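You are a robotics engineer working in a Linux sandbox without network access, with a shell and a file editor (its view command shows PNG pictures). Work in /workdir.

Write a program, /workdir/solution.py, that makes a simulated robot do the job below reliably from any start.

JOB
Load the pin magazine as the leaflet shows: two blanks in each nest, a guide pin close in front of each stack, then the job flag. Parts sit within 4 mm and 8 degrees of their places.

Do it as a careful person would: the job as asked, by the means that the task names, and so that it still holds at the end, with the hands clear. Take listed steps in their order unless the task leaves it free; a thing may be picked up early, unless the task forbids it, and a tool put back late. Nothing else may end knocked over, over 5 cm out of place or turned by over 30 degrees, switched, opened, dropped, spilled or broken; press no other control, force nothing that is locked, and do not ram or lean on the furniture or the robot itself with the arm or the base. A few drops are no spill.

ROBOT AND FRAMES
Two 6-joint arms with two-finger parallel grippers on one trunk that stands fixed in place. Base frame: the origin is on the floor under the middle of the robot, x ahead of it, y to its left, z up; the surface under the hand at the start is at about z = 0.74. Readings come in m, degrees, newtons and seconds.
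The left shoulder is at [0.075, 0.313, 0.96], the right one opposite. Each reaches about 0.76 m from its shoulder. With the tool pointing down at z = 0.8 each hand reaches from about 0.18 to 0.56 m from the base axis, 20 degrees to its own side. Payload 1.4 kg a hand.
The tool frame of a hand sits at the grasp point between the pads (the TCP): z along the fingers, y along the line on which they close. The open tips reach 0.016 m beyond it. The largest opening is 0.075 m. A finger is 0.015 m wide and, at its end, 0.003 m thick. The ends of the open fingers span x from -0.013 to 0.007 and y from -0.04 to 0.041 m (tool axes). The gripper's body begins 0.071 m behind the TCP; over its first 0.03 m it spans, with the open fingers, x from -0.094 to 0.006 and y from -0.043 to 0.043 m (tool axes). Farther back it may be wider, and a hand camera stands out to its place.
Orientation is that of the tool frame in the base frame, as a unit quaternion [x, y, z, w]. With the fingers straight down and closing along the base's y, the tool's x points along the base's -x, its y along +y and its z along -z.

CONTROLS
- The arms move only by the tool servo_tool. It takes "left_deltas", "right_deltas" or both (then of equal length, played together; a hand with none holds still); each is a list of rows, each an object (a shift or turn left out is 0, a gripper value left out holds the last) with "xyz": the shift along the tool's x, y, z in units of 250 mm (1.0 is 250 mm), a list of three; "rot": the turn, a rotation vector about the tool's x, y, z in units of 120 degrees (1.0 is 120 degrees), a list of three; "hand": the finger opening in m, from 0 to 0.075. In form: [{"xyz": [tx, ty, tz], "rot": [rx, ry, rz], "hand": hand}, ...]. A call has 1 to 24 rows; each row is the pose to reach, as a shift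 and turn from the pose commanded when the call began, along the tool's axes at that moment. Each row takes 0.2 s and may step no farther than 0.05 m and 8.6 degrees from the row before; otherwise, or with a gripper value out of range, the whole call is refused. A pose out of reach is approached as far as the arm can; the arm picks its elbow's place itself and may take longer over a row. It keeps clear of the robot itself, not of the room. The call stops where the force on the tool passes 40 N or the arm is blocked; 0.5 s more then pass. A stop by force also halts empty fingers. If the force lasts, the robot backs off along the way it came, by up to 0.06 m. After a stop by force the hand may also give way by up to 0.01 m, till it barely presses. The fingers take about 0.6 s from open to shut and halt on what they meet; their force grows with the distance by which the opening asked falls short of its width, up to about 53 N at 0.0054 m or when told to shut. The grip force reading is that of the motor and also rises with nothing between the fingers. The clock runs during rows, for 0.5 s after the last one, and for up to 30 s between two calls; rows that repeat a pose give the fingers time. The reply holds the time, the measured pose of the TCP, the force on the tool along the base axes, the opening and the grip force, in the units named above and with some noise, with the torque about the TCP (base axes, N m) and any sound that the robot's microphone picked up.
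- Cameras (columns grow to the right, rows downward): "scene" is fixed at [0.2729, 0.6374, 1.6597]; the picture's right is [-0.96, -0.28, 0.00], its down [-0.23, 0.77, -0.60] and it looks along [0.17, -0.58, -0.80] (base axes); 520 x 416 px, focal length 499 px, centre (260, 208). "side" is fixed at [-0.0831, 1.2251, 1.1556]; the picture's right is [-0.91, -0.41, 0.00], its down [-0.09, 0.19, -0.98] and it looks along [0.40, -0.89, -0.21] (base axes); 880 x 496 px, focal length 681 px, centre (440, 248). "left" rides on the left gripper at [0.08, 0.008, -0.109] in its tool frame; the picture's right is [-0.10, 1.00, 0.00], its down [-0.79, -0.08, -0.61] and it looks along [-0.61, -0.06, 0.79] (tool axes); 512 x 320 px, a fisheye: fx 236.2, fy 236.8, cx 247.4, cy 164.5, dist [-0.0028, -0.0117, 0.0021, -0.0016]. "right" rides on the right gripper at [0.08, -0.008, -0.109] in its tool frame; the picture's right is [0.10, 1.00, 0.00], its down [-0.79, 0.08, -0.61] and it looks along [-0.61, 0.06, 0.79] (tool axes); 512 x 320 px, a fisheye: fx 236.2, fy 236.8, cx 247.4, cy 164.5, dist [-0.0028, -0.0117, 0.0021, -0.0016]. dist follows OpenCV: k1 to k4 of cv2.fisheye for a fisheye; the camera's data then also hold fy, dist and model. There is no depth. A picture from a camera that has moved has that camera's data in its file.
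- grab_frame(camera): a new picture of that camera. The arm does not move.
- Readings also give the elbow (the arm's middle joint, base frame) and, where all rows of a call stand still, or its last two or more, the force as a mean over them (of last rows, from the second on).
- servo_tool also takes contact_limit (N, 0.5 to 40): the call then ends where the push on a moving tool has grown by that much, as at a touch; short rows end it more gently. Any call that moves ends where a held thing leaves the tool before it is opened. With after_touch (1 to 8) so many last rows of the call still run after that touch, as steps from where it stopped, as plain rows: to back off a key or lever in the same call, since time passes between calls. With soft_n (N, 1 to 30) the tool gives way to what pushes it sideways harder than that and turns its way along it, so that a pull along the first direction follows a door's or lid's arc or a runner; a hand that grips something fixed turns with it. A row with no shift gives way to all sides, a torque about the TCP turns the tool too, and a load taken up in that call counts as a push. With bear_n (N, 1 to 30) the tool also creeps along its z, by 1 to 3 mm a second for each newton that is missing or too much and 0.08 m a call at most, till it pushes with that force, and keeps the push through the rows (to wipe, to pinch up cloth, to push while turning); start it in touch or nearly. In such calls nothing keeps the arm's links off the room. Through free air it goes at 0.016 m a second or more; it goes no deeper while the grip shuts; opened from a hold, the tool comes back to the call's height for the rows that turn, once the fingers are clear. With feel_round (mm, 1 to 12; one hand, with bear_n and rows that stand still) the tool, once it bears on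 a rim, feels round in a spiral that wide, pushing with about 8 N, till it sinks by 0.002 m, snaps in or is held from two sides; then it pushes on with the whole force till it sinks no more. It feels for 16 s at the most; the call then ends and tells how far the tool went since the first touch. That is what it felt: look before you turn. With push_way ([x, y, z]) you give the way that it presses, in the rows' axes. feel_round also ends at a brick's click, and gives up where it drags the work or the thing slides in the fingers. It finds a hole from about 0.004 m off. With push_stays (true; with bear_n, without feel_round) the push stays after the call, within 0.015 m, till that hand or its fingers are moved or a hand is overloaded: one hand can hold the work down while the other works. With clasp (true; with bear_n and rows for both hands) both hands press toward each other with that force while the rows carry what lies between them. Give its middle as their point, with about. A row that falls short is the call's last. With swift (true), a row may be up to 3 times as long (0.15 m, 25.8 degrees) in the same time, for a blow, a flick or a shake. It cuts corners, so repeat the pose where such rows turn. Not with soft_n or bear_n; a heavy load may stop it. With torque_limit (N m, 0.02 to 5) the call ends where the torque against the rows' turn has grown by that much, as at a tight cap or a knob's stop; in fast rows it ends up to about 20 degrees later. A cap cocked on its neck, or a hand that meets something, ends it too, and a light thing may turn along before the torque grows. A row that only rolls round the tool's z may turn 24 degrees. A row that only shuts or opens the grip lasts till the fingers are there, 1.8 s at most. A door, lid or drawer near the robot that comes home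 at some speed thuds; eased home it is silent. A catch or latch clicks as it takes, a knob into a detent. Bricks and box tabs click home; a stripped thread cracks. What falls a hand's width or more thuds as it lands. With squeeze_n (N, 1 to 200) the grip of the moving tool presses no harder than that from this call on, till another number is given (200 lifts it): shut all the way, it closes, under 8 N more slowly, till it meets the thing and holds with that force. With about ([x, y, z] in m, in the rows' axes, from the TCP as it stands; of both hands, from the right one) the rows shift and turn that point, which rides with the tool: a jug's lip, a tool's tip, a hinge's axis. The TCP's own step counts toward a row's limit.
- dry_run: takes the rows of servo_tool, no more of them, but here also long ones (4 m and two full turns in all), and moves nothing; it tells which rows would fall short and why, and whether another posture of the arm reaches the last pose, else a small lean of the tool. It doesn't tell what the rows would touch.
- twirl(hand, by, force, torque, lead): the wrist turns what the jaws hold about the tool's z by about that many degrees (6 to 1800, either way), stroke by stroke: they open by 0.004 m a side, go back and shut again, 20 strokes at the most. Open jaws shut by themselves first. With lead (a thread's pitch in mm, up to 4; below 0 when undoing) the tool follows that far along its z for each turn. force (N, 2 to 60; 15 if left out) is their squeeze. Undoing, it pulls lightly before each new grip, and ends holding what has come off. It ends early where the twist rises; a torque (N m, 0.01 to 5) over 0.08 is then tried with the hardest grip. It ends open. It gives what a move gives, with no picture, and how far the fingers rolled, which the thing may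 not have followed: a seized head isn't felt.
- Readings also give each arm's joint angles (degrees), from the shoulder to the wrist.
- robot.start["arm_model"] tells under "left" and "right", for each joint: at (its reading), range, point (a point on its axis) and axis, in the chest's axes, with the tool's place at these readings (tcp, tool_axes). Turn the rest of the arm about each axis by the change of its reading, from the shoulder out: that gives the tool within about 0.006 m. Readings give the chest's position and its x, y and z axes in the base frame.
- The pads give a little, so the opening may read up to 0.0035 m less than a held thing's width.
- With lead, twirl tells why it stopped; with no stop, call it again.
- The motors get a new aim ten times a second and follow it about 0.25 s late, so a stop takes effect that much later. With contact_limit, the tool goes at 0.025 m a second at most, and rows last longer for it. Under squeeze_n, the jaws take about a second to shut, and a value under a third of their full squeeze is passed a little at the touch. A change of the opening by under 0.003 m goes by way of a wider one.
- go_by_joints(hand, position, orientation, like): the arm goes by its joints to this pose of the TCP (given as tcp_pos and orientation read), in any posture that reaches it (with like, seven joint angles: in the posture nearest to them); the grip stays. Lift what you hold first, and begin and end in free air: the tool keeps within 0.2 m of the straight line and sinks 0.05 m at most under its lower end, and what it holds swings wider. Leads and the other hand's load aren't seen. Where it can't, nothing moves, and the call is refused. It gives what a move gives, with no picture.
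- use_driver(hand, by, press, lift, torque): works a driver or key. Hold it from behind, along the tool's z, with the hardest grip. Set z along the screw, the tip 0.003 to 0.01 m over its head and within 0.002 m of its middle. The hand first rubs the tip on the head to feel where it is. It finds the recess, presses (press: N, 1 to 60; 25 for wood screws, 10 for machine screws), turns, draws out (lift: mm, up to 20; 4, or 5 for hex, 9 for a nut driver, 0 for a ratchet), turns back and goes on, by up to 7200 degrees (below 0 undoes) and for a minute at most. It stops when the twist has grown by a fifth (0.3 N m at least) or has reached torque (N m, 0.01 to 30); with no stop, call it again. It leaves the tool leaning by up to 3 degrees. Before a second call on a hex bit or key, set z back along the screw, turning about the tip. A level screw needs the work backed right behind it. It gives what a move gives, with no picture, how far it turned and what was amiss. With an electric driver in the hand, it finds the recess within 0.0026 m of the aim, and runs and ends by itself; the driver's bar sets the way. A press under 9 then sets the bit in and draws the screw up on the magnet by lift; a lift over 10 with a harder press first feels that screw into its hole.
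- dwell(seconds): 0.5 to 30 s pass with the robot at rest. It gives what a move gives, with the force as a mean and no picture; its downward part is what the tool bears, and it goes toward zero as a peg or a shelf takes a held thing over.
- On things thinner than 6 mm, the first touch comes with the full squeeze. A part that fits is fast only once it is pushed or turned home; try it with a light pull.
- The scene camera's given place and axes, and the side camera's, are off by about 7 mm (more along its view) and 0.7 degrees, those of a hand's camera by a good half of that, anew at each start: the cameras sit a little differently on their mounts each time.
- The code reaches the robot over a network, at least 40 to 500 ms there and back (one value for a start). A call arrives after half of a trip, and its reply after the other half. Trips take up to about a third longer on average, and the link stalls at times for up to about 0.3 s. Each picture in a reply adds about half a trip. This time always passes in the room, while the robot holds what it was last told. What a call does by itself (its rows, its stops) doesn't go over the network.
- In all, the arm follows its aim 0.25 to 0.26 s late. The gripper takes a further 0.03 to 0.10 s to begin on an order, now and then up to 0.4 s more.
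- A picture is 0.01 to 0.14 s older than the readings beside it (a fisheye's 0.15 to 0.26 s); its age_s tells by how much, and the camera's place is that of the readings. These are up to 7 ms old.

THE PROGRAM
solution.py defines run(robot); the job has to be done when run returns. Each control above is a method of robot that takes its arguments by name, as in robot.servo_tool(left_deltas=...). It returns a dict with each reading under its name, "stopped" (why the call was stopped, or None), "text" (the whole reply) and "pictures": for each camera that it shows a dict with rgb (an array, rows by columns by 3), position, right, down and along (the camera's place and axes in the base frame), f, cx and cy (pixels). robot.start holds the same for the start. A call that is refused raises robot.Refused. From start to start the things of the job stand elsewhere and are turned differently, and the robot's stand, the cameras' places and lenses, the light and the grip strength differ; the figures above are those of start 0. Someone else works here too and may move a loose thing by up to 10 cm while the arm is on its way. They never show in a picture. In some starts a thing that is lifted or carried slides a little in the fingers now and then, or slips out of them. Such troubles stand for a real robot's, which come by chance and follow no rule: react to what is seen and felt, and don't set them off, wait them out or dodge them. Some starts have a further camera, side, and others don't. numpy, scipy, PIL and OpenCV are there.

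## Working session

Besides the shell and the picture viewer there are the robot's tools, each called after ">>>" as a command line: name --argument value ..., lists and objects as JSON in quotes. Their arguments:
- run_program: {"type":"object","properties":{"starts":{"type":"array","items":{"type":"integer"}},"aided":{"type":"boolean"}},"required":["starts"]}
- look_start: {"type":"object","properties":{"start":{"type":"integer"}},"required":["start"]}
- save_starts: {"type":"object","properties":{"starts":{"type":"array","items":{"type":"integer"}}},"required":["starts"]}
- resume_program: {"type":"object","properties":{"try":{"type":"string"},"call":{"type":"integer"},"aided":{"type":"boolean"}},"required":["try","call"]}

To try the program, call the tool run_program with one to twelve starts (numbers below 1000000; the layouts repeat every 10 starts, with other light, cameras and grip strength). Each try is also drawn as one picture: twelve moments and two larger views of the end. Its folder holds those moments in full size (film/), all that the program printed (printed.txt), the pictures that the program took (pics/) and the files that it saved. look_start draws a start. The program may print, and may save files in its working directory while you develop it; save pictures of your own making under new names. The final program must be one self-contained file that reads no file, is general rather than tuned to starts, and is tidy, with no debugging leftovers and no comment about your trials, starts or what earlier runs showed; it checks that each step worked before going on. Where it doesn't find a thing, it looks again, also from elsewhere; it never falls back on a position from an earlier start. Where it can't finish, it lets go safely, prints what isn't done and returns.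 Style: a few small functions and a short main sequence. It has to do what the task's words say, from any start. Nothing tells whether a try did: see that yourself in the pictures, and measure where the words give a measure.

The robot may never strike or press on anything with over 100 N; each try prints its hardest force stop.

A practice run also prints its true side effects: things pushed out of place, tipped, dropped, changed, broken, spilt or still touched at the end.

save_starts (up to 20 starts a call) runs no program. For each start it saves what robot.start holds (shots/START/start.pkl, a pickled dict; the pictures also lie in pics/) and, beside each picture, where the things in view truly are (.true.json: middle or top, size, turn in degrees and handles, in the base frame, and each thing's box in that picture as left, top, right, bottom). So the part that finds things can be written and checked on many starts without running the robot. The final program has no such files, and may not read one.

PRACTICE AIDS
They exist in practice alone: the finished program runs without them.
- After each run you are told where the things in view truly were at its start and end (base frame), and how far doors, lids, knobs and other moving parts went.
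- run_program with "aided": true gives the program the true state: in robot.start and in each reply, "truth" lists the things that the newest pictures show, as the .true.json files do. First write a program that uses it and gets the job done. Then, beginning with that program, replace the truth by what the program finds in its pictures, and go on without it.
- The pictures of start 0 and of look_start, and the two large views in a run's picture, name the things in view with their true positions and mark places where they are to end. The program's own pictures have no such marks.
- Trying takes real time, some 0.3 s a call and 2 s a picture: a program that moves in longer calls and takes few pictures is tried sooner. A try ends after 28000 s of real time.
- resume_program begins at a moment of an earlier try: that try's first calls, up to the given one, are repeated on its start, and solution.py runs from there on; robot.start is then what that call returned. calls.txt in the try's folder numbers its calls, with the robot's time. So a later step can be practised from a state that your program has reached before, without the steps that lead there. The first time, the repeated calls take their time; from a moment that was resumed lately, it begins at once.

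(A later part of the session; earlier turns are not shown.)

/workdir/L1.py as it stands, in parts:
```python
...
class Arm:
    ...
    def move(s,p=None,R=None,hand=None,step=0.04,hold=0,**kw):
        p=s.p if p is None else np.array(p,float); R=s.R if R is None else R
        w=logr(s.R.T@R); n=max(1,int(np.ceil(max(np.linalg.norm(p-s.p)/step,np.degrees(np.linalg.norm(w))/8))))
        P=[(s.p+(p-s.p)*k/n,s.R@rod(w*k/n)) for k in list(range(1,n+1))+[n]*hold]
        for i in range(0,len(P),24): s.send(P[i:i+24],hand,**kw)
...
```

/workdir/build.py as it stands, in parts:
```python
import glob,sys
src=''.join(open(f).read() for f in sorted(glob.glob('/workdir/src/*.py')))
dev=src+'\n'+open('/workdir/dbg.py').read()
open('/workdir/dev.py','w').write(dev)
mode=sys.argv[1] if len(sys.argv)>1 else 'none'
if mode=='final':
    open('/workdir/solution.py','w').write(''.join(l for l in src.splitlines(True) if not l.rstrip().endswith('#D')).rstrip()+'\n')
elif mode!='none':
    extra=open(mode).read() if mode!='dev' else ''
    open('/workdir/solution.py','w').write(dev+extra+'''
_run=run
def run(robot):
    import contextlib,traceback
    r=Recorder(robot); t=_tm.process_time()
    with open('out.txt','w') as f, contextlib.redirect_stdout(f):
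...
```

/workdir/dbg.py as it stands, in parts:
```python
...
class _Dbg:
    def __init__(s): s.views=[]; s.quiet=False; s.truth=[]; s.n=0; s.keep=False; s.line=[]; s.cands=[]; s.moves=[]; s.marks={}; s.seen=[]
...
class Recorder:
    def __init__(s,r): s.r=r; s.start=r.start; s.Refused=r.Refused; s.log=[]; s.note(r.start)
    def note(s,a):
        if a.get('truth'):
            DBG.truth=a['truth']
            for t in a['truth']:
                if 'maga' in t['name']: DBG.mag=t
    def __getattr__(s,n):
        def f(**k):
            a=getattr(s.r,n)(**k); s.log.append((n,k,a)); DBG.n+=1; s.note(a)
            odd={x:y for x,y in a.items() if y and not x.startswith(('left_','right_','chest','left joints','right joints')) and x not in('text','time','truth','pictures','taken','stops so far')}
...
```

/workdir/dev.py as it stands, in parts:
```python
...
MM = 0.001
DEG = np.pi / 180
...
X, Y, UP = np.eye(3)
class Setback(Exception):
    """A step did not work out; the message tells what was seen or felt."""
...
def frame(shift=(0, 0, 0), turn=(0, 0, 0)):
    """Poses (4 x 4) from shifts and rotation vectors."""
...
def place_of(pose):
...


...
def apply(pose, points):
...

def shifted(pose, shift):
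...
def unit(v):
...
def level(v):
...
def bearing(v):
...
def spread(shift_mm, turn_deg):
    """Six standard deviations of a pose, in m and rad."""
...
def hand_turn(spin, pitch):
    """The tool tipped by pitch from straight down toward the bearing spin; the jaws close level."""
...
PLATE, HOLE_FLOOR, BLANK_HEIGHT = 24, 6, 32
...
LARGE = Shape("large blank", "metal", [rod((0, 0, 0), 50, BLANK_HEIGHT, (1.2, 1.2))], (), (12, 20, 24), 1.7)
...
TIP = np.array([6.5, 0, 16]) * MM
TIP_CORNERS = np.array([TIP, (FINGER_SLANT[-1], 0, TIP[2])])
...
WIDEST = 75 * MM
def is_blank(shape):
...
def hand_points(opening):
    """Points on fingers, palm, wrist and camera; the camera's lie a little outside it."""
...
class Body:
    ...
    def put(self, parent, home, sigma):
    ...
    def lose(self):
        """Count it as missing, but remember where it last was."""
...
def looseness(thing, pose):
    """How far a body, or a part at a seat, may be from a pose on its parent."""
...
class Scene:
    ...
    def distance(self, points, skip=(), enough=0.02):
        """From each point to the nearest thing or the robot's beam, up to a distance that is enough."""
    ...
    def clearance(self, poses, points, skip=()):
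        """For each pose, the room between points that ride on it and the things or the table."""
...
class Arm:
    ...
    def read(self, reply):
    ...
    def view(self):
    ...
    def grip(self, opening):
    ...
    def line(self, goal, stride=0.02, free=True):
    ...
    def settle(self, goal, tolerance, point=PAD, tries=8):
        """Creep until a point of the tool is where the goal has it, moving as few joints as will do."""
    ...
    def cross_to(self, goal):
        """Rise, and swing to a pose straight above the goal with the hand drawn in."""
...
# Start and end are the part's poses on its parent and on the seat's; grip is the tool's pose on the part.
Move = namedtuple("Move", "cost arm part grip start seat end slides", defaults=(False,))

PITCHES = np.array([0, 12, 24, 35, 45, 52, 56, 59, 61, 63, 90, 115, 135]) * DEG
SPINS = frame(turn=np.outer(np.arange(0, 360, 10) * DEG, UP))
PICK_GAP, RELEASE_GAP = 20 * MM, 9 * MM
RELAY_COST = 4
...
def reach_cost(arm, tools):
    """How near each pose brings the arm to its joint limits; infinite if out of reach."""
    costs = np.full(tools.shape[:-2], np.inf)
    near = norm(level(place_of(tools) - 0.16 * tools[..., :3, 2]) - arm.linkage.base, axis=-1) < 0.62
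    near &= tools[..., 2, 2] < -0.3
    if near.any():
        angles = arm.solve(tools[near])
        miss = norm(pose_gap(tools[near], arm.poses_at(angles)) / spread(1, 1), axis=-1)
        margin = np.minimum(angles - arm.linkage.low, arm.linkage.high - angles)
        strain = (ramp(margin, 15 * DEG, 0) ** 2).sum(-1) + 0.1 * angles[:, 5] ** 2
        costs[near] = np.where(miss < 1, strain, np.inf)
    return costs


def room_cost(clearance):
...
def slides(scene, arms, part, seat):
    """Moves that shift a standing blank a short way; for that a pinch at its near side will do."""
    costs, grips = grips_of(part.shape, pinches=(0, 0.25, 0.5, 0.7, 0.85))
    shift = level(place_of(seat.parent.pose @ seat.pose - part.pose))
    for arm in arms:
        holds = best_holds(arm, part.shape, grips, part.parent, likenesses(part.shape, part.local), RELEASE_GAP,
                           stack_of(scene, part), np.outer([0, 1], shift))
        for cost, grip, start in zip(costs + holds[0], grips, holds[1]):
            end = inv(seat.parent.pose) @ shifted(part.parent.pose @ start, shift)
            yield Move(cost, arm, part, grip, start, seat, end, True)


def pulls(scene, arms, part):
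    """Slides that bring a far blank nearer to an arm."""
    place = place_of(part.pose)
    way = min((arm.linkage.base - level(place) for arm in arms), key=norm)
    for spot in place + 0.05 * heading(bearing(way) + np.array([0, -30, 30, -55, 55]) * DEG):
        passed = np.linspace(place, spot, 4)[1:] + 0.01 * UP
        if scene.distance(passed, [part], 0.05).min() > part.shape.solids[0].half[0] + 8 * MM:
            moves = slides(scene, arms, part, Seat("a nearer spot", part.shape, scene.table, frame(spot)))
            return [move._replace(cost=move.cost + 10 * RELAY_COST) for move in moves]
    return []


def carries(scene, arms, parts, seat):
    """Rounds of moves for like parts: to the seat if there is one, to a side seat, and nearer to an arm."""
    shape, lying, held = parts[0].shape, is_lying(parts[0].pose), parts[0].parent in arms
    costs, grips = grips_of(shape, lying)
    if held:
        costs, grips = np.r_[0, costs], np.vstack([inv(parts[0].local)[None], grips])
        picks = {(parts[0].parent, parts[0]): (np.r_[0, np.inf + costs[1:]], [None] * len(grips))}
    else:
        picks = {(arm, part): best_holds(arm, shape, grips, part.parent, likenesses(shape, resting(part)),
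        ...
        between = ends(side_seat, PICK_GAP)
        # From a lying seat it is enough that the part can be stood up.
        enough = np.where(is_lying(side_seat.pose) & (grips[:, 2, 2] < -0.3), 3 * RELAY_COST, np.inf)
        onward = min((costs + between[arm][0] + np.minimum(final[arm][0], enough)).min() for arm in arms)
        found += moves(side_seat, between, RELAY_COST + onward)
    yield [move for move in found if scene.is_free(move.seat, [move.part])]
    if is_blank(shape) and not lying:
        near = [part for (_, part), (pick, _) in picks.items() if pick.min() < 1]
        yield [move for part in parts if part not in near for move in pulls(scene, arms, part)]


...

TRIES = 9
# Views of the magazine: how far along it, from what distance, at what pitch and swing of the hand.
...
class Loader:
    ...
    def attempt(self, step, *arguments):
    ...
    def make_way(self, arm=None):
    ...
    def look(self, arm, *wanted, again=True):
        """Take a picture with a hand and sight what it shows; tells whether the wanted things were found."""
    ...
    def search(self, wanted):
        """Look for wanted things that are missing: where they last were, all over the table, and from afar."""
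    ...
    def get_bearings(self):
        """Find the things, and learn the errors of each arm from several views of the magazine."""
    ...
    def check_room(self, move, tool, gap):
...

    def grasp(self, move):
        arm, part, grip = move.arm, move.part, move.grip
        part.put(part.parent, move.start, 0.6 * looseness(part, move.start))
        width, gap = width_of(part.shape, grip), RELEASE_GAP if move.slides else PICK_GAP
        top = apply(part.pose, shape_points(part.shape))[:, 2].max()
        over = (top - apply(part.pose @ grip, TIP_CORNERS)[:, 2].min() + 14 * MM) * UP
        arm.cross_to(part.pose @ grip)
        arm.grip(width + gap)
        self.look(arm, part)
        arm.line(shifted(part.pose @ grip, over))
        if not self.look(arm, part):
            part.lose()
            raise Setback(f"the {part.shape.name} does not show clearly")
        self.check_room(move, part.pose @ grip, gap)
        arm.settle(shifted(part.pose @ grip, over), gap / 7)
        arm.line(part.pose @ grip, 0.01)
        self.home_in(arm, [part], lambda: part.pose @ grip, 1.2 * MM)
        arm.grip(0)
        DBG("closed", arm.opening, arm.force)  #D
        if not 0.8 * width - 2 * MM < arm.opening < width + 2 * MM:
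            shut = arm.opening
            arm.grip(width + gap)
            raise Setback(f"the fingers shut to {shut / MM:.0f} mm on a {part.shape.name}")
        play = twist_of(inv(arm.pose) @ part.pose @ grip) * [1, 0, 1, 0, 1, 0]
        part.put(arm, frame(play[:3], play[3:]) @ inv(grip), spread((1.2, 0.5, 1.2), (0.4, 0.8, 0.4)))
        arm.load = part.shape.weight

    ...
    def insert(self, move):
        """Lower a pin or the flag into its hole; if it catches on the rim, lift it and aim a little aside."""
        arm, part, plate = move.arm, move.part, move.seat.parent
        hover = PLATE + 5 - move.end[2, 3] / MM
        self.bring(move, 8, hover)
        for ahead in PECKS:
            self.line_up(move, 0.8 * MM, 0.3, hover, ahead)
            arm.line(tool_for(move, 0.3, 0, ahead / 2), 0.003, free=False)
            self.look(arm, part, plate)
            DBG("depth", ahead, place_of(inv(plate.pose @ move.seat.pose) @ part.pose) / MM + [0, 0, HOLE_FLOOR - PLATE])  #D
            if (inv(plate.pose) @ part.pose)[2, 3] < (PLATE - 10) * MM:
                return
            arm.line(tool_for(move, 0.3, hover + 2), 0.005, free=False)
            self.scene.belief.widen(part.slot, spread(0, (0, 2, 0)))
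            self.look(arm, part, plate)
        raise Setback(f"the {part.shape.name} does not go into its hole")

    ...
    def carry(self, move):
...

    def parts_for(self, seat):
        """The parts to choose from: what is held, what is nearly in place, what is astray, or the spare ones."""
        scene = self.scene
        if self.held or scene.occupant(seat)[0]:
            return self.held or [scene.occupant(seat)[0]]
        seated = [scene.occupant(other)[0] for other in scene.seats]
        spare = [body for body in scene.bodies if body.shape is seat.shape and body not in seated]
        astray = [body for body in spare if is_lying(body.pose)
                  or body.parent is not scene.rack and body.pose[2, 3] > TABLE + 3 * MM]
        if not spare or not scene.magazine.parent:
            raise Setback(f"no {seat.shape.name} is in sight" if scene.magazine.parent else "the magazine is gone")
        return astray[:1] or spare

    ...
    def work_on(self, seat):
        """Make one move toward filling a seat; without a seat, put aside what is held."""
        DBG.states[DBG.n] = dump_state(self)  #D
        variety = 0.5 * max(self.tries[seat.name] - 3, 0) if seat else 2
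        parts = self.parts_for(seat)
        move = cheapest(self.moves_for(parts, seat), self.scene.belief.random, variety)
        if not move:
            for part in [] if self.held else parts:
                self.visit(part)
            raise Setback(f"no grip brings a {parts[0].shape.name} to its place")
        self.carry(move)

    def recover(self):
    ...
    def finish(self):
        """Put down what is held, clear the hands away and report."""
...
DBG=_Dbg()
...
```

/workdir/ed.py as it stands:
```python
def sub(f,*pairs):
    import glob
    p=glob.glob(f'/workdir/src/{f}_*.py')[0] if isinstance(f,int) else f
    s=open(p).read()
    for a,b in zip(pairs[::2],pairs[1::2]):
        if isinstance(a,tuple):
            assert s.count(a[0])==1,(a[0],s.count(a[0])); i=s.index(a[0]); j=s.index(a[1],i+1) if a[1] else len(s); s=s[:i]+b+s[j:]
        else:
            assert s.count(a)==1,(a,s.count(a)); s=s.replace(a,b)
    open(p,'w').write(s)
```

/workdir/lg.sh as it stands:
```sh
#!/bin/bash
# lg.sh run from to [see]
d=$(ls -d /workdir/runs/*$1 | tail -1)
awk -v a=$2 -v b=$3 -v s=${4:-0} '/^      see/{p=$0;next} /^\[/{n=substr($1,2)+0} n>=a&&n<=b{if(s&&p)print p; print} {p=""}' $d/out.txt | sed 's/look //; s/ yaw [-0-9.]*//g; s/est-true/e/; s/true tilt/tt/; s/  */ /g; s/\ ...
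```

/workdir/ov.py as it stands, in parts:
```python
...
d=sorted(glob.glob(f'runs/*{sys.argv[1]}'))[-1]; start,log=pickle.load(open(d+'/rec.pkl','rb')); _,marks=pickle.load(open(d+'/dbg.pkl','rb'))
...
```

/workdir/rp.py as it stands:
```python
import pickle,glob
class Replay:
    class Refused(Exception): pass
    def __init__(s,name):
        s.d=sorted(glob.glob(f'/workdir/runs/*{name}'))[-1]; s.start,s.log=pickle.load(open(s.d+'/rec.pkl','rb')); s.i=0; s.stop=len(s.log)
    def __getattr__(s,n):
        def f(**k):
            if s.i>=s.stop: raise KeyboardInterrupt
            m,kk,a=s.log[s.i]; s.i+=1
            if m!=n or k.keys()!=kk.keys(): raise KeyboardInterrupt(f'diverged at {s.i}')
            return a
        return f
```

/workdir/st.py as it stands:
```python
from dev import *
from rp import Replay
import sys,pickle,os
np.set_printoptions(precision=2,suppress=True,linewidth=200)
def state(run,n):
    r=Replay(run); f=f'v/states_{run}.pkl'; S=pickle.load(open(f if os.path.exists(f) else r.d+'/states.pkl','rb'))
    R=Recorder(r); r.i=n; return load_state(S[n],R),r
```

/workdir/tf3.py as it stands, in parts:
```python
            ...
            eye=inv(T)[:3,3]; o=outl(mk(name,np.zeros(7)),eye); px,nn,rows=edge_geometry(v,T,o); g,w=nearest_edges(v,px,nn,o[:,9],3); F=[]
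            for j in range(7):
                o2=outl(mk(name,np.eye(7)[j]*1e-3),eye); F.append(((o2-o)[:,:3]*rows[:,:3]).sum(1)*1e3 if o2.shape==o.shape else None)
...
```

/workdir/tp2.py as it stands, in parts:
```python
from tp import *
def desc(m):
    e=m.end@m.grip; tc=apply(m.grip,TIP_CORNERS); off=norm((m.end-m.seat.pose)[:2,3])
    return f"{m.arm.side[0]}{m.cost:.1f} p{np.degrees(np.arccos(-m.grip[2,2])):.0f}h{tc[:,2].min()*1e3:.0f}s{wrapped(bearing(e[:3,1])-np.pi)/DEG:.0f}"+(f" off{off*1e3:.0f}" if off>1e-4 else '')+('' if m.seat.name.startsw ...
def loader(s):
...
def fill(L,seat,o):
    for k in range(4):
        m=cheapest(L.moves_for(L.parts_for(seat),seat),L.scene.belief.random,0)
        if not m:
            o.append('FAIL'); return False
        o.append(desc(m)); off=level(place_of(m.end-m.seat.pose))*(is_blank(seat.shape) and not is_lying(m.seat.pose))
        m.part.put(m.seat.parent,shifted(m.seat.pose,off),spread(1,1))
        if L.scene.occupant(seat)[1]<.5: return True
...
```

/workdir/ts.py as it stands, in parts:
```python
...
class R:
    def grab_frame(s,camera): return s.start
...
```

>>> run_program --starts '[24]' --aided true

```text
start 24: the program ran to its end; ended at 68 s after 31 calls; force stops 0; side effects: none; picture: runs/019_start24/film.png
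truly, at the start (base frame, m): pin magazine middle [0.531, -0.073, 0.789], turned -72.0 degrees; large blank middle [0.506, -0.316, 0.756], turned -86.0 degrees; large blank middle [0.696, -0.495, 0.756], turned -178.0 degrees; small blank middle [0.433, -0.359, 0.756], turned -63.0 degrees; small blank middle [0.717, -0.265, 0.756], turned -21.0 degrees; small blank middle [0.732, -0.188, 0.756], turned -44.0 degrees; small blank middle [0.523, -0.412, 0.756], turned -21.0 degrees; large blank middle [0.797, -0.378, 0.756], turned 13.0 degrees; large blank middle [0.687, -0.419, 0.756], turned 16.0 degrees; guide pin middle [0.466, 0.303, 0.792], turned -100.0 degrees; guide pin middle [0.458, 0.259, 0.792], turned -100.0 degrees; guide pin middle [0.45, 0.214, 0.792], turned -100.0 degrees; guide pin middle [0.515, 0.294, 0.792], turned -100.0 degrees; job flag middle [0.499, 0.205, 0.781], turned -100.0 degrees; pin rack middle [0.482, 0.254, 0.753], turned -100.0 degrees
truly, at the end (base frame, m): pin magazine middle [0.531, -0.073, 0.789], turned -72.0 degrees; large blank middle [0.506, -0.316, 0.756], turned -86.0 degrees; large blank middle [0.696, -0.495, 0.756], turned -178.0 degrees; small blank middle [0.433, -0.359, 0.756], turned -63.0 degrees; small blank middle [0.717, -0.265, 0.756], turned -21.0 degrees; small blank middle [0.732, -0.188, 0.756], turned -44.0 degrees; small blank middle [0.523, -0.412, 0.756], turned -21.0 degrees; large blank middle [0.797, -0.378, 0.756], turned 13.0 degrees; large blank middle [0.687, -0.419, 0.756], turned 16.0 degrees; guide pin middle [0.466, 0.303, 0.792], turned -100.0 degrees; guide pin middle [0.458, 0.259, 0.792], turned -100.0 degrees; guide pin middle [0.45, 0.214, 0.792], turned -100.0 degrees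; guide pin middle [0.515, 0.294, 0.792], turned -100.0 degrees; job flag middle [0.499, 0.205, 0.781], turned -100.0 degrees
Not done: the lower blank of nest 1, the lower blank of nest 4, the lower blank of nest 2, the lower blank of nest 3, the upper blank of nest 1, the upper blank of nest 4, the upper blank of nest 2, the upper blank of nest 3, the guide pin of nest 1, the guide pin of nest 4, the guide pin of nest 2, the guide pin of nest 3, the job flag.
```

```bash
cd /workdir && ./lg.sh 019_start24 29 199 0 150 | grep -v -E "FOUND|right (est|F)|Not done" | head -50
```

```text
[29] room {1: np.float64(-14.613565195685657), -1: np.float64(-11.645459330662831)}
[29] room {1: np.float64(-14.613565195685657), -1: np.float64(-5.004207033819558)}
[29] room {1: np.float64(-13.28799149413437), -1: np.float64(-9.554947199412437)}
[29] room {1: np.float64(-6.934542571679997), -1: np.float64(2.0577387288517044)}
[29] room {1: np.float64(-6.858473958331918), -1: np.float64(1.1261197596741588)}
[31] cpu 6
```

```bash
cd /workdir && export OMP_NUM_THREADS=1 OPENBLAS_NUM_THREADS=1 && python - <<'E'
from ed import sub
sub(4,("def pulls(scene, arms, part):","def carries("),'''def nudges(scene, arms, part):
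    """Strokes that roll a far blank nearer along the edge of one finger. The hand lies on its side for that:
    with the camera underneath it could not be held so flat."""
    place, radius = place_of(part.pose), part.shape.solids[0].half[0]
    arm = min(arms, key=lambda arm: norm(place - arm.linkage.base))
    out, found = unit(level(place) - arm.linkage.base), []
    for pitch, side, past in product((55, 65, 70, 74, 77), (-1, 1), (4, 7, 10, 14, 20)):
        turn = hand_turn(bearing(out), pitch * DEG) @ frame(turn=side * np.pi / 2 * UP)
        axes = np.array([out, turn[:3, 0], UP]) * MM
        stroke = [(past, -7, 45), (past, -7, 20), (past, 0, 20), (0, past, 20), (-past, 2 * past, 20),
                  (-past - 5, 2 * past - 5, 50)]
        path = shifted(turn @ frame(side * WIDEST / 2 * Y - TIP - radius * X), stroke @ axes)
        tools, end = shifted(path, place), place + (-past, 2 * past, 0) @ axes
        if scene.distance(end + 0.01 * UP[None], [part], 0.05)[0] > radius + 5 * MM:
            room = scene.clearance(tools, hand_points(WIDEST), [part]).min()
            cost = 3 * RELAY_COST - 0.3 * past + reach_cost(arm, tools).max() + room_cost(room - 2 * MM)
            found.append(Nudge(cost, arm, part, path, frame(end)))
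    return found


''',
"for move in pulls(scene, arms, part)]","for move in nudges(scene, arms, part)]",
"< -0.3\n    if near.any()","< -0.2\n    if near.any()",
'defaults=(False,))\n','''defaults=(False,))
# The path is the tool's, counted from the part's place; end is the part's pose on the table afterward.
Nudge = namedtuple("Nudge", "cost arm part path end")
''',
"pinches=(0, 0.25, 0.5, 0.7, 0.85)","pinches=(0, 0.25, 0.5)")
sub(5,"    def parts_for(self, seat):",'''    def nudge(self, move):
        arm, part = move.arm, move.part
        DBG("MOVE nudge", arm.side, round(move.cost, 1), "pitch", round(np.degrees(np.arccos(-move.path[0, 2, 2]))), place_of(move.end - part.pose) / MM)  #D

        def path():
            return shifted(move.path, place_of(part.pose))

        self.make_way(arm)
        self.approach(arm, part, lambda: path()[0], WIDEST)
        arm.settle(path()[0], 3 * MM, tries=3)
        for pose in path()[1:]:
            arm.line(pose, 0.004)
            DBG("at", place_of(arm.pose - pose) / MM, arm.force)  #D
        part.put(part.parent, move.end, 2 * looseness(part, move.end))
        self.look(arm, part)

    def parts_for(self, seat):''',
"    def grasp(self, move):",'''    def approach(self, arm, part, goal_now, opening):
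        """Bring the opened hand to a pose just over a part, and make sure that the part is there."""
        arm.cross_to(goal_now())
        arm.grip(opening)
        self.look(arm, part)
        arm.line(goal_now())
        if not self.look(arm, part):
            part.lose()
            raise Setback(f"the {part.shape.name} does not show clearly")

    def grasp(self, move):''',
("        arm.cross_to(part.pose @ grip)\n","        self.check_room(move, part.pose @ grip, gap)"),
"        self.approach(arm, part, lambda: shifted(part.pose @ grip, over), width + gap)\n",
"        self.carry(move)\n","""        if isinstance(move, Nudge):
            self.nudge(move)
        else:
            self.carry(move)
""",
"< (PLATE - 10) * MM","< (PLATE - 6.5) * MM",
"TRIES = 9","TRIES = 12")
sub('tp2.py',"def desc(m):\n","def desc(m):\n    if isinstance(m,Nudge): return f'NUDGE{m.cost:.1f} p{np.degrees(np.arccos(-m.path[0,2,2])):.0f} {norm(place_of(m.end-m.part.pose))*1e3/5**.5:.0f}'\n",
"        o.append(desc(m)); off","        if isinstance(m,Nudge):\n            o.append(desc(m)); m.part.put(m.part.parent,m.end,spread(1,1)); continue\n        o.append(desc(m)); off","range(4)","range(7)")
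E
python build.py dev; python tp2.py '[4,7]'; cat tp.py | head -30
```

```text
4 20 r0.0 p35h12s0 | r0.2 p45h12s0 | r0.9 p45h12s0 | r0.9 p45h12s0 | r0.2 p45h12s0 | NUDGE9.2 p77 14 | r4.0 p61h24s0 | r0.9 p45h12s0 | r1.6 p52h12s0 | l1.2 p35h77s0 | r1.2 p45h77s0 | l1.1 p35h77s0 | r1.4 p52h77s0 | l0.3 p45h46s0
7 35 r0.1 p35h12s0 | l6.2 p52h12s-40 off7 | l3.8 p45h12s-40 SLIDE-0 | r1.1 p52h12s0 | r4.8 p56h20s-10 off0 | r0.1 p35h12s0 | r10.4 p52h12s-60 a free spot[ 0.48 -0.05] | l6.0 p45h12s-40 off7 | l3.9 p52h12s-40 SLIDE-0 | r1.1 p52h12s0 | r5.1 p59h20s-10 off0 | l1.5 p35h77s-180 | l1.9 p45h77s-160 | l1.5 p35h77s-180 | l1.5 p35h77s-180 | l3.0 p0h46s0
from dev import *
import pickle,json,sys,time
from lay import things
class R: pass
SH={x.name:x for x in (LARGE,SMALL,PIN,FLAG)}; SH['pin magazine']=MAGAZINE; SH['pin rack']=RACK
def world(s):
    r=R(); r.start=pickle.load(open(f'shots/{s}/start.pkl','rb')); sc=Scene(r)
    T={}
    for k in range(s%10,60,10):
        for t in things(k):
            if not any(u['name']==t['name'] and norm(np.subtract(u['centre'],t['centre']))<.01 for u in T.values()): T[len(T)]=t
    for t in T.values():
        if SH[t['name']] is PIN or SH[t['name']] is FLAG: continue
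        b=next(b for b in sc.missing if b.shape is SH[t['name']])
        b.put(sc.table,frame([*t['centre'][:2],TABLE],t['yaw']*DEG*UP),spread(1,1))
    return sc,[Arm(sc,k) for k in('left','right')]
if __name__=='__main__':
  for s in range(10):
    sc,A=world(s); print('layout',s,len(sc.bodies))
    for x in NESTS:
        sh=LARGE if abs(x)>100 else SMALL; w=2*sh.solids[0].half[0]; y=10.5 if sh is LARGE else 19.4; o=[]
        pts=np.vstack([hand_points(w+.008),finger_points(w,1),finger_points(w,-1)])
        for a in A:
            for off in (0,3,6,10,15):
                seat=sc.magazine.pose@frame(np.array([x,y-off,22])*MM)
                P=np.arange(0,76,5); S=np.arange(-180,180,5)
                turn=hand_turn((S+90)*DEG,P[:,None]*DEG); pad,tip=np.moveaxis(apply(turn,np.array([PAD,TIP])),-2,0)
                tools=seat@shifted(turn,(.014-tip)*UP-level(pad))
                q=a.solve(tools); g=pose_gap(tools,a.poses_at(q)); ok=(norm(g[...,:3],axis=-1)<MM)&(norm(g[...,3:],axis=-1)<DEG)
                c=np.full(ok.shape,-1.); 
```

>>> resume_program --try "015_start24" --call 152 --aided true

```text
start 24: the program ran to its end; ended at 254 s after 0 calls; force stops 0; side effects: none; picture: runs/020_start24/film.png
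truly, at the start (base frame, m): pin magazine middle [0.531, -0.073, 0.789], turned -72.0 degrees; large blank middle [0.506, -0.316, 0.756], turned -86.0 degrees; large blank middle [0.696, -0.495, 0.756], turned -178.0 degrees; small blank middle [0.433, -0.359, 0.756], turned -63.0 degrees; small blank middle [0.717, -0.265, 0.756], turned -21.0 degrees; small blank middle [0.732, -0.188, 0.756], turned -44.0 degrees; small blank middle [0.523, -0.412, 0.756], turned -21.0 degrees; large blank middle [0.797, -0.378, 0.756], turned 13.0 degrees; large blank middle [0.687, -0.419, 0.756], turned 16.0 degrees; guide pin middle [0.466, 0.303, 0.792], turned -100.0 degrees; guide pin middle [0.458, 0.259, 0.792], turned -100.0 degrees; guide pin middle [0.45, 0.214, 0.792], turned -100.0 degrees; guide pin middle [0.515, 0.294, 0.792], turned -100.0 degrees; job flag middle [0.499, 0.205, 0.781], turned -100.0 degrees; pin rack middle [0.482, 0.254, 0.753], turned -100.0 degrees
truly, at the end (base frame, m): pin magazine middle [0.531, -0.073, 0.789], turned -72.0 degrees; large blank middle [0.5, 0.053, 0.78], turned -68.0 degrees; large blank middle [0.5, 0.052, 0.812], turned -139.0 degrees; small blank middle [0.536, -0.026, 0.78], turned -34.0 degrees; small blank middle [0.717, -0.265, 0.756], turned -21.0 degrees; small blank middle [0.732, -0.188, 0.756], turned -44.0 degrees; small blank middle [0.563, -0.108, 0.78], turned 7.0 degrees; large blank middle [0.797, -0.378, 0.756], turned 13.0 degrees; large blank middle [0.582, -0.193, 0.78], turned 64.0 degrees; guide pin middle [0.466, 0.303, 0.792], turned -100.0 degrees; guide pin middle [0.458, 0.259, 0.792], turned -100.0 degrees; guide pin middle [0.45, 0.214, 0.792], turned -100.0 degrees; guide pin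 middle [0.515, 0.294, 0.792], turned -100.0 degrees; job flag middle [0.499, 0.205, 0.781], turned -100.0 degrees; pin rack middle [0.482, 0.254, 0.753], turned -100.0 degrees; leaflet middle [0.865, 0.094, 0.873], turned -92.0 degrees
Traceback (most recent call last):
  File "solution.py", line 1680, in run
    try: _run(r)
         ~~~~^^^
  File "solution.py", line 1603, in run
    loader = Loader(robot)
  File "solution.py", line 1287, in __init__
    self.arms = [Arm(self.scene, side) for side in ("left", "right")]
                 ~~~^^^^^^^^^^^^^^^^^^
  File "solution.py", line 917, in __init__
    mount = inv(self.aim) @ camera_pose(self.robot.start["pictures"][side])
                                        ~~~~~~~~~~~~~~~~~~~~~~~~~~~~^^^^^^
KeyError: 'left'
```

```bash
cd /workdir && ./lg.sh 020_start24 0 90 0 150 | grep -v -E "FOUND|(left|right) F|Not done" | head -50; grep -E "depth|SETB|MOVE" runs/020_start24/out.txt | cut -c1-110
```

```text
Traceback (most recent call last):
 File "solution.py", line 1680, in run
 try: _run(r)
 ~~~~^^^
 File "solution.py", line 1603, in run
 loader = Loader(robot)
 File "solution.py", line 1287, in __init__
 self.arms = [Arm(self.scene, side) for side in ("left", "right")]
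 ~~~^^^^^^^^^^^^^^^^^^
 File "solution.py", line 917, in __init__
 mount = inv(self.aim) @ camera_pose(self.robot.start["pictures"][side])
 ~~~~~~~~~~~~~~~~~~~~~~~~~~~~^^^^^^
KeyError: 'left'

[0] cpu 0
```

```bash
cd /workdir && python - <<'E'
from ed import sub
sub('dbg.py',"    def __init__(s,r): s.r=r; s.start=r.start; s.Refused=r.Refused; s.log=[]; s.note(r.start)\n","""    def __init__(s,r):
        s.r=r; s.start=dict(r.start); s.Refused=r.Refused; s.log=[]; s.note(r.start)
        if len(s.start.get('pictures',{}))<3:
            s.start['pictures']={}
            for c in ('left','right','scene'):
                a=r.grab_frame(camera=c); s.note(a); s.start['pictures'].update(a['pictures'])
            for h in ('left','right'):
                a=r.go_by_joints(hand=h,position=list(s.start[h+'_tcp_pos']),orientation=list(s.start[h+'_orientation']))
""")
E
python build.py dev
```

```text
(no output)
```

>>> resume_program --try "015_start24" --call 152 --aided true

```text
start 24: the program ran to its end; ended at 602 s after 176 calls; force stops 0; side effects: none; picture: runs/021_start24/film.png
truly, at the start (base frame, m): pin magazine middle [0.531, -0.073, 0.789], turned -72.0 degrees; large blank middle [0.506, -0.316, 0.756], turned -86.0 degrees; large blank middle [0.696, -0.495, 0.756], turned -178.0 degrees; small blank middle [0.433, -0.359, 0.756], turned -63.0 degrees; small blank middle [0.717, -0.265, 0.756], turned -21.0 degrees; small blank middle [0.732, -0.188, 0.756], turned -44.0 degrees; small blank middle [0.523, -0.412, 0.756], turned -21.0 degrees; large blank middle [0.797, -0.378, 0.756], turned 13.0 degrees; large blank middle [0.687, -0.419, 0.756], turned 16.0 degrees; guide pin middle [0.466, 0.303, 0.792],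 turned -100.0 degrees; guide pin middle [0.458, 0.259, 0.792], turned -100.0 degrees; guide pin middle [0.45, 0.214, 0.792], turned -100.0 degrees; guide pin middle [0.515, 0.294, 0.792], turned -100.0 degrees; job flag middle [0.499, 0.205, 0.781], turned -100.0 degrees; pin rack middle [0.482, 0.254, 0.753], turned -100.0 degrees
truly, at the end (base frame, m): pin magazine middle [0.531, -0.073, 0.789], turned -72.0 degrees; large blank middle [0.5, 0.053, 0.78], turned -68.0 degrees; large blank middle [0.5, 0.052, 0.812], turned -139.0 degrees; small blank middle [0.536, -0.026, 0.78], turned -34.0 degrees; small blank middle [0.717, -0.265, 0.756], turned -21.0 degrees; small blank middle [0.732, -0.188, 0.756], turned -44.0 degrees; small blank middle [0.563, -0.108, 0.78], turned 7.0 degrees; large blank middle [0.803, -0.342, 0.756], turned 5.0 degrees; large blank middle [0.582, -0.193, 0.78], turned 64.0 degrees; guide pin middle [0.466, 0.303, 0.792], turned -100.0 degrees; guide pin middle [0.458, 0.259, 0.792], turned -100.0 degrees; guide pin middle [0.45, 0.214, 0.792], turned -100.0 degrees; guide pin middle [0.515, 0.294, 0.792], turned -100.0 degrees; job flag middle [0.499, 0.205, 0.781], turned -100.0 degrees
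Setback: no grip brings a large blank to its place.
Not done: the upper blank of nest 4, the upper blank of nest 2, the upper blank of nest 3, the guide pin of nest 1, the guide pin of nest 4, the guide pin of nest 2, the guide pin of nest 3, the job flag.
```

```bash
cd /workdir && ./lg.sh 021_start24 0 80 0 150 | grep -v -E "FOUND|(left|right) F|Not done" | head -40; grep -E "depth|SETB|MOVE" runs/021_start24/out.txt | cut -c1-110
```

```text
[4] survey 5
[28] MOVE nudge right 12.1 pitch 77 [-3.1 8.4 0.]
[31] right est [373.2 157.2 16.] tilt 0.0 | e [0.9 -1.5 -0.] tt 0 F [0.3 0.8 0.1]
[33] right est [373.4 157.3 16.] tilt 0.0 | e [1.1 -1.4 -0.] tt 0 F [-4.6 1.5 2.6]
[34] at [1.1 0.1 1.3] [-3.9 1.2 2.4]
[35] at [0.5 -1.8 2.9] [7.5 -1.5 -2.9]
[36] at [-3.2 -2.7 -8.2] [5.6 -1.9 -3.1]
[37] at [-1.6 -4.7 -4.9] [6.1 -1.8 -2.5]
[38] at [1.4 2.5 -0.3] [4.7 -0.9 -2.]
[39] right est [369.6 158.4 16.] tilt 0.0 | e [-0.1 -2.2 -0.] tt 0 F [4.7 -0.9 -2.]
[39] MOVE nudge right 12.2 pitch 77 [-3.1 8.4 0.]
[43] right est [370.1 158.6 16.] tilt 0.0 | e [0.4 -2. -0.] tt 0 F [-7. 2.1 1.1]
[45] right est [370.6 158.7 16.] tilt 0.0 | e [0.8 -1.9 -0.] tt 0 F [-2.6 0.9 0.9]
[48] at [-0.9 0.3 1.] [-2.4 0.2 2.]
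[49] at [-0.8 -0.4 -2.1] [-2.5 0. 2.8]
[50] at [-2.9 -2.5 -9.9] [5.4 -1.6 -2.6]
[51] at [-1. -3.9 -5.1] [9.1 -2.6 -4.1]
[52] at [-0.5 3.4 -3.] [5.7 -0.9 -2.]
[53] right est [366.6 160. 16.] tilt 0.0 | e [-0.3 -1.5 -0.] tt 0 F [5.7 -0.9 -2.]
[53] MOVE nudge right 12.2 pitch 77 [-3.2 8.4 0.]
[57] right est [366.9 160.3 16.] tilt 0.0 | e [0.1 -1.2 -0.] tt 0 F [-5.8 1.5 0.3]
[59] right est [367.8 160.5 16.] tilt 0.0 | e [0.9 -1.1 -0.] tt 0 F [-6.4 0.6 2.1]
[62] at [-0.7 1.7 -4.3] [-7.9 1.5 3.6]
[63] at [-1. -4.2 -1.] [0.7 0.6 -0.7]
[64] at [-1.4 -2.7 -7.2] [5.3 -1.3 -1.9]
[65] at [-1.2 -4.5 -4.4] [4.6 -1.7 -2.4]
[66] at [-0.4 2.8 0.9] [5.9 -0.8 -1.9]
[67] right est [363.6 161.3 16.] tilt 0.0 | e [-0.8 -2.1 -0.] tt 0 F [5.9 -0.8 -1.9]
[67] MOVE nudge right 12.4 pitch 77 [-3.2 8.3 0.]
[71] right est [364.3 161.4 16.] tilt 0.0 | e [-0. -2. -0.] tt 0 F [-6.6 1.4 0.1]
[73] right est [365. 161.7 16.] tilt 0.0 | e [0.6 -1.7 -0.] tt 0 F [-4.7 1.2 2.1]
[74] at [0.6 0.8 0.1] [1.9 -0.4 -0.4]
[75] at [-1.5 -0.3 -1.4] [3.7 -1.9 -1.2]
[76] at [-0.6 -3.7 -3.] [4.7 -2.2 -2.7]
[77] at [0.1 -3.4 -1.5] [5.6 -1.4 -2.4]
[78] at [-0.6 5.6 -1.4] [2.5 -0.7 -3.1]
[79] right est [360.4 163.3 16.] tilt 0.0 | e [-0.2 -1.3 -0.] tt 0 F [2.5 -0.7 -3.1]
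[79] MOVE nudge right 12.4 pitch 77 [-3.3 8.3 0.]
[28] MOVE nudge right 12.1 pitch 77 [-3.1  8.4  0. ]
[39] MOVE nudge right 12.2 pitch 77 [-3.1  8.4  0. ]
[53] MOVE nudge right 12.2 pitch 77 [-3.2  8.4  0. ]
[67] MOVE nudge right 12.4 pitch 77 [-3.2  8.3  0. ]
[79] MOVE nudge right 12.4 pitch 77 [-3.3  8.3  0. ]
[92] MOVE nudge right 13.3 pitch 77 [-3.3  8.3  0. ]
[104] MOVE nudge right 13.4 pitch 77 [-3.4  8.3  0. ]
[116] MOVE nudge right 14.3 pitch 77 [-3.4  8.3  0. ]
[128] MOVE nudge right 13.4 pitch 77 [-3.4  8.3  0. ]
[141] MOVE nudge right 12.8 pitch 77 [-3.5  8.2  0. ]
[155] MOVE nudge right 14.7 pitch 77 [-3.5  8.2  0. ]
[170] SETBACK work_on no grip brings a large blank to its place
```

```bash
cd /workdir && export OMP_NUM_THREADS=1 OPENBLAS_NUM_THREADS=1 && cat > t25.py <<'E'
from st import *
for run,n in (('021_start24',28),('021_start24',39),('015_start24',152),('015_start34',256)):
    L,r=state(run,n); arm=L.arms[1]; sc=L.scene
    b=max((b for b in sc.bodies if b.shape is LARGE),key=lambda b:b.pose[0,3]); S=place_of(arm.stand.pose)
    print(run,n,'r',norm(level(place_of(b.pose)-S)),'stand',S*1e3,arm.error/DEG)
    if n==39:
      for m in nudges(sc,L.arms,b)[-10:]:
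        t=shifted(m.path,place_of(b.pose)); print(round(m.cost,1),reach_cost(arm,t),sc.clearance(t,hand_points(WIDEST),[b])*1e3)
      for i in range(45,53):
        name,k,rep=r.log[i-1]
        if name!='servo_tool': continue
        arm.read(rep); c=apply(arm.pose,TIP+np.outer([1,-1],Y)*WIDEST/2); c=c[c[:,2].argmin()]; out=unit(level(place_of(b.pose)-S)); d=c-place_of(b.pose)
        print(i,np.array([d@out,d@np.cross(UP,out),d[2]])*1e3,arm.angles/DEG)
E
python t25.py; python ov.py 021_start24 31,33,39,45
```

```text
021_start24 28 r 0.7501931853369694 stand [  46.33 -296.72  919.55] [-0.07  0.99 -0.08 -2.01  1.84  0.67]
021_start24 39 r 0.7508290036508952 stand [  45.56 -296.36  919.87] [ 0.13  1.26 -0.09 -1.84  1.65  0.6 ]
inf [0.51 1.09 0.94 0.46 0.27 0.24] [ 6.78  3.55  5.29  3.81  0.52 10.78]
inf [0.81  inf 1.24 0.44 0.24 0.24] [ 8.73  4.75  8.08  1.62 -5.37  8.64]
inf [1.24  inf  inf 0.42 0.24 0.24] [10.44  4.62  8.49 -1.35 -9.32  8.64]
inf [ inf  inf  inf 0.4  0.24 0.24] [ 11.39   4.67   8.54  -5.3  -12.78   8.64]
inf [ inf  inf  inf 0.37 0.25 0.25] [ 11.94   5.88   9.58 -11.12  -4.39   8.64]
12.2 [0.55 1.21 1.02 0.49 0.28 0.23] [20.   10.64 10.64 10.64 10.64 20.  ]
inf [0.9   inf  inf 0.47 0.23 0.23] [20.   10.64 10.64 10.64 10.64 20.  ]
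inf [1.23  inf  inf 0.44 0.24 0.23] [20.   10.64 10.64 10.64 10.64 20.  ]
inf [ inf  inf  inf 0.41 0.24 0.24] [20.   10.64 10.64 10.64 10.64 20.  ]
inf [ inf  inf  inf 0.38 0.24 0.24] [20.   10.64 10.64 10.64 10.64 20.  ]
46 [  6.77 -32.19  50.28] [-14.35  88.53  34.55 -18.91  80.66  87.3 ]
47 [  6.05 -32.    49.06] [-14.29  88.39  34.96 -19.01  80.63  87.3 ]
48 [  3.82 -31.47  20.63] [-14.21  93.62  30.32 -19.09  80.59  87.3 ]
49 [  3.6  -26.57  17.54] [-13.64  93.93  30.08 -18.8   80.96  87.4 ]
50 [ -2.29 -24.74   9.83] [-13.49  92.02  35.99 -22.7   81.32  87.6 ]
51 [ -4.24 -22.11  14.62] [-13.17  89.67  39.8  -24.11  81.88  87.6 ]
52 [ -9.36 -19.68  46.86] [-13.35  81.83  49.06 -25.9   81.23  87.5 ]
015_start24 152 r 0.7493215559004129 stand [  49.35 -300.36  919.18] [-0.    1.06  0.06 -1.9   1.77  0.64]
015_start34 256 r 0.7522792149457944 stand [  54.95 -305.76  919.91] [ 0.12  1.28 -0.09 -1.88  1.46  0.04]
```

View /workdir/v/a.png

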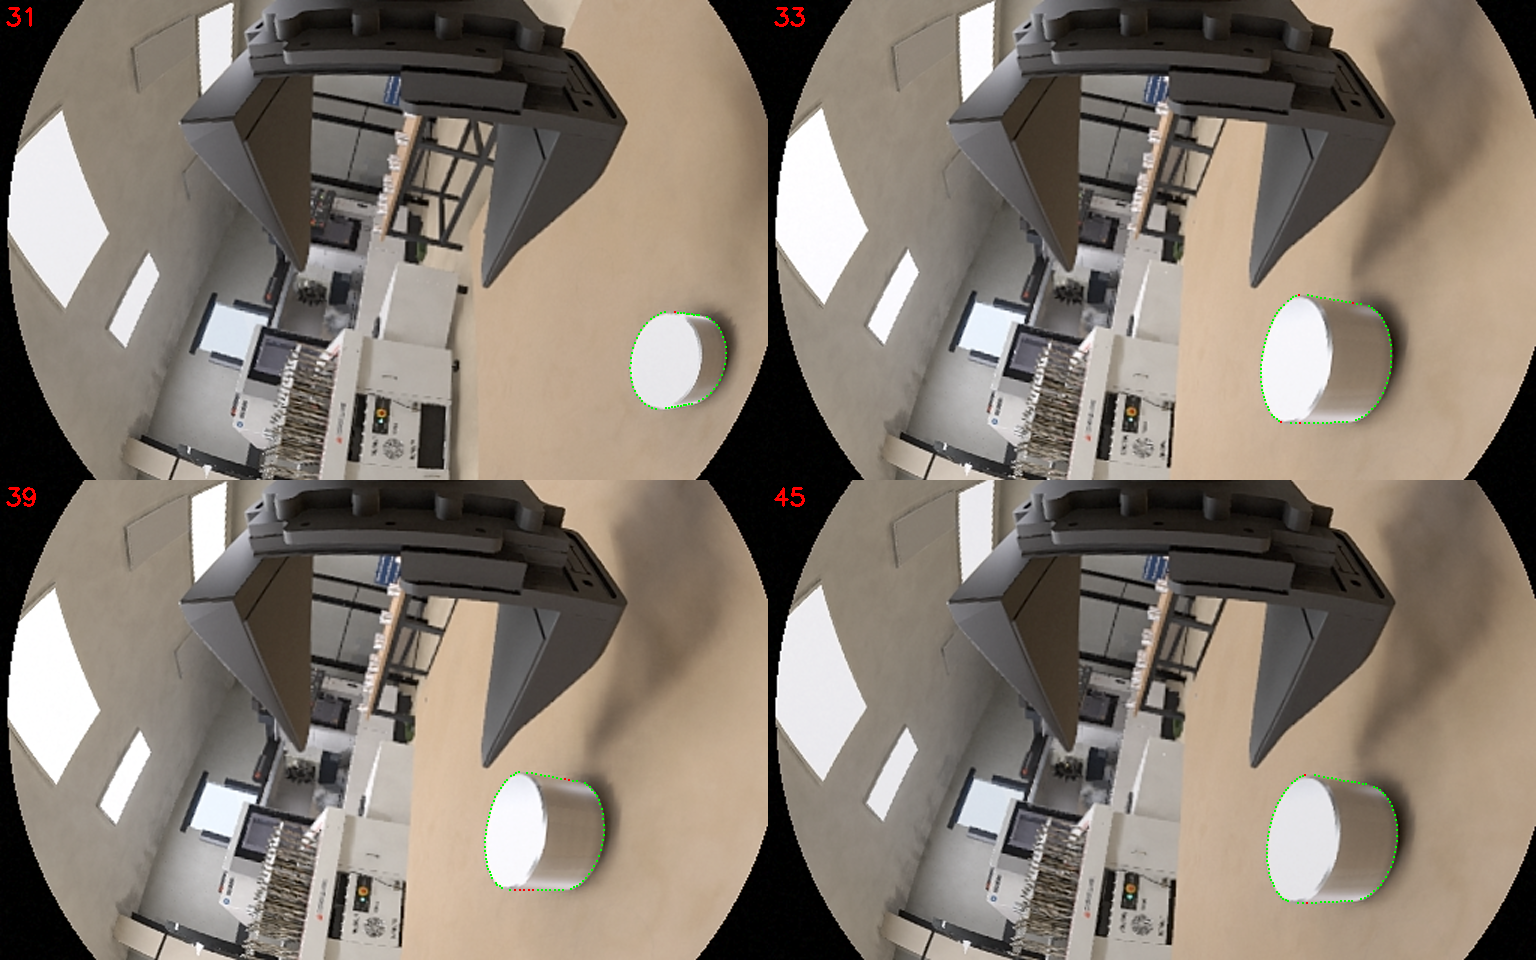

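```bash
cd /workdir && cat > x3.py <<'E'
def run(robot):
    L=Loader(robot); L.get_bearings(); arm=L.arms[1]; sc=L.scene
    far=sorted([b for b in sc.bodies if is_blank(b.shape)],key=lambda b:-b.pose[0,3])
    L.make_way(arm); part=far[0]; R=25
    tr=lambda: [(round(norm(np.subtract(t['centre'][:2],(.06,-.3)))*1e3),t['centre'],t['tilt'],t['yaw']) for t in DBG.truth if t['name']==part.shape.name and norm(t['centre'][:2]-part.pose[:2,3])<.07]
    for yaw,past,back,across in ((-6,10,22,30),(0,13,24,30),(6,15,24,30)):
      for side in (1,-1):
        out=unit(level(place_of(part.pose))-arm.linkage.base)
        turn=hand_turn(bearing(out),77*DEG)@frame(turn=side*90*DEG*UP); axes=np.array([out,turn[:3,0],UP])*MM
        turn=frame(turn=yaw*DEG*np.cross(out,turn[:3,0]))@turn
        stroke=np.array([(past,-7,45),(past,-7,22),(past,7,22),(past-back,7+across,24),(past-back-5,across-5,50)])-[0,R,0]
        path=lambda: shifted(turn@frame(side*WIDEST/2*Y-TIP),place_of(part.pose)+stroke@axes)
        room=sc.clearance(path(),hand_points(WIDEST),[part]).min()/MM; DBG('room',side,room,reach_cost(arm,path()))
        if room<3: continue
        L.approach(arm,part,lambda:path()[0],WIDEST); DBG('before',tr()); arm.settle(path()[0],3*MM,tries=3)
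        for p in path()[1:]:
            arm.line(p,.004,free=False); DBG('at',axes@place_of(arm.pose-p)/MM**2,arm.force,arm.angles[2]/DEG)
        part.lose(); L.look(arm); L.search(sc.things); DBG('AFTER',tr())
        break
    for short,force in ((6,8),(9,8),(12,8),(15,8),(6,200),(9,200),(12,200)):
        out=unit(level(place_of(part.pose))-arm.linkage.base); turn=hand_turn(bearing(out),59*DEG); c=apply(turn,TIP_CORNERS)
        g=lambda h=0: shifted(turn,place_of(part.pose)+(-short*MM-(c@out).max())*out+((21+h)*MM-c[:,2].min())*UP)
        if reach_cost(arm,g()[None])[0]>9: DBG('far',short); continue
        L.approach(arm,part,lambda:g(25),.062); arm.line(g(),.01); L.attempt(L.home_in,arm,[part],g,1.2*MM); DBG('before',short,force,tr(),((apply(arm.pose,TIP_CORNERS)-place_of(part.pose))@out).max()/MM)
        arm.read(robot.servo_tool(right_deltas=[{'hand':0.}]*8,squeeze_n=force)); o=arm.opening
        arm.line(shifted(arm.pose,-.012*out+.003*UP),.004,free=False); arm.view(); DBG('pinched',o,arm.opening,tr())
        arm.grip(.065); arm.line(shifted(arm.pose,.04*UP),.01); part.lose(); L.look(arm); L.search(sc.things)
    L.finish()
E
python build.py x3.py
```

```text
(no output)
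```

>>> resume_program --try "015_start24" --call 152 --aided true

```text
start 24: the program ran to its end; ended at 444 s after 99 calls; force stops 0; side effects: none; picture: runs/022_start24/film.png
truly, at the start (base frame, m): pin magazine middle [0.531, -0.073, 0.789], turned -72.0 degrees; large blank middle [0.506, -0.316, 0.756], turned -86.0 degrees; large blank middle [0.696, -0.495, 0.756], turned -178.0 degrees; small blank middle [0.433, -0.359, 0.756], turned -63.0 degrees; small blank middle [0.717, -0.265, 0.756], turned -21.0 degrees; small blank middle [0.732, -0.188, 0.756], turned -44.0 degrees; small blank middle [0.523, -0.412, 0.756], turned -21.0 degrees; large blank middle [0.797, -0.378, 0.756], turned 13.0 degrees; large blank middle [0.687, -0.419, 0.756], turned 16.0 degrees; guide pin middle [0.466, 0.303, 0.792], turned -100.0 degrees; guide pin middle [0.458, 0.259, 0.792], turned -100.0 degrees; guide pin middle [0.45, 0.214, 0.792], turned -100.0 degrees; guide pin middle [0.515, 0.294, 0.792], turned -100.0 degrees; job flag middle [0.499, 0.205, 0.781], turned -100.0 degrees; pin rack middle [0.482, 0.254, 0.753], turned -100.0 degrees
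truly, at the end (base frame, m): pin magazine middle [0.531, -0.073, 0.789], turned -72.0 degrees; large blank middle [0.5, 0.053, 0.78], turned -68.0 degrees; large blank middle [0.5, 0.052, 0.812], turned -139.0 degrees; small blank middle [0.536, -0.026, 0.78], turned -34.0 degrees; small blank middle [0.717, -0.265, 0.756], turned -21.0 degrees; small blank middle [0.732, -0.188, 0.756], turned -44.0 degrees; small blank middle [0.563, -0.108, 0.78], turned 7.0 degrees; large blank middle [0.808, -0.289, 0.756], turned -25.0 degrees; large blank middle [0.582, -0.193, 0.78], turned 64.0 degrees; guide pin middle [0.466, 0.303, 0.792], turned -100.0 degrees; guide pin middle [0.458, 0.259, 0.792], turned -100.0 degrees; guide pin middle [0.45, 0.214, 0.792], turned -100.0 degrees; guide pin middle [0.515, 0.294, 0.792], turned -100.0 degrees; job flag middle [0.499, 0.205, 0.781], turned -100.0 degrees
Not done: the upper blank of nest 4, the upper blank of nest 2, the upper blank of nest 3, the guide pin of nest 1, the guide pin of nest 4, the guide pin of nest 2, the guide pin of nest 3, the job flag.
```

```bash
cd /workdir && ./lg.sh 022_start24 20 399 0 130 | grep -v -E "FOUND|(left|right) (est|F)|Not done" | head -60
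```

```text
[28] room 1 12.637903173998266 [0.4 0.8 0.7 0.2 0.2]
[33] before [(741, [0.797, -0.378, 0.756], 0, 13.0)]
[35] at [0.6 1.2 -2.2] [2.5 -1.6 -0.9] 28.573142746232932
[36] at [-0.8 -7.2 -4.5] [5.3 -1.9 -2.3] 31.290293314395853
[37] at [-0.8 -5. -6.2] [4.6 -1.1 -2.] 53.09022622285685
[38] at [0.4 2. -6.1] [3.8 -0.2 -1.9] 58.18760681026509
[42] AFTER [(739, [0.797, -0.348, 0.756], 0, -7.0)]
[42] room 1 12.637903173998376 [1.2 inf inf 0.2 0.2]
[48] before [(739, [0.797, -0.348, 0.756], 0, -7.0)]
[50] at [-3. -0.3 1.4] [-4.1 0.8 2.7] 28.76305141996064
[51] at [-2.2 -5.9 2.8] [-5.7 -0.2 3.5] 29.582543288730182
[52] at [-1.2 -4.9 -4.3] [5.7 -1.2 -2.3] 50.458312433221394
[53] at [-0.9 2.7 -3.1] [4.6 0.3 -1.6] 56.299068080020795
[54] AFTER [(738, [0.798, -0.319, 0.756], 0, -19.0)]
[54] room 1 12.637903173998266 [inf inf inf 0.2 0.2]
[60] before [(738, [0.798, -0.319, 0.756], 0, -19.0)]
[64] at [-6.4 3. -1.2] [-3.3 1.8 2.5] 29.098380110320537
[65] at [-4.5 -4.7 1.1] [-1.9 -0.1 0.8] 27.462370064205732
[66] at [-0.1 -6.4 -4.7] [5.5 -1.6 -3.5] 43.58866006032795
[67] at [-0.7 2.4 -4.5] [4.1 -1.6 -1.9] 50.40296246595701
[68] AFTER [(736, [0.796, -0.29, 0.756], 0, -28.0)]
[68] far 6
[68] far 9
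[68] far 12
[85] before 15 8 [(736, [0.796, -0.29, 0.756], 0, -28.0)] -16.640313493704863
[88] pinched 0.0 0.0 [(748, [0.808, -0.289, 0.756], 0, -25.0)]
[91] far 6
[91] far 9
[91] far 12
[94] cpu 28
```

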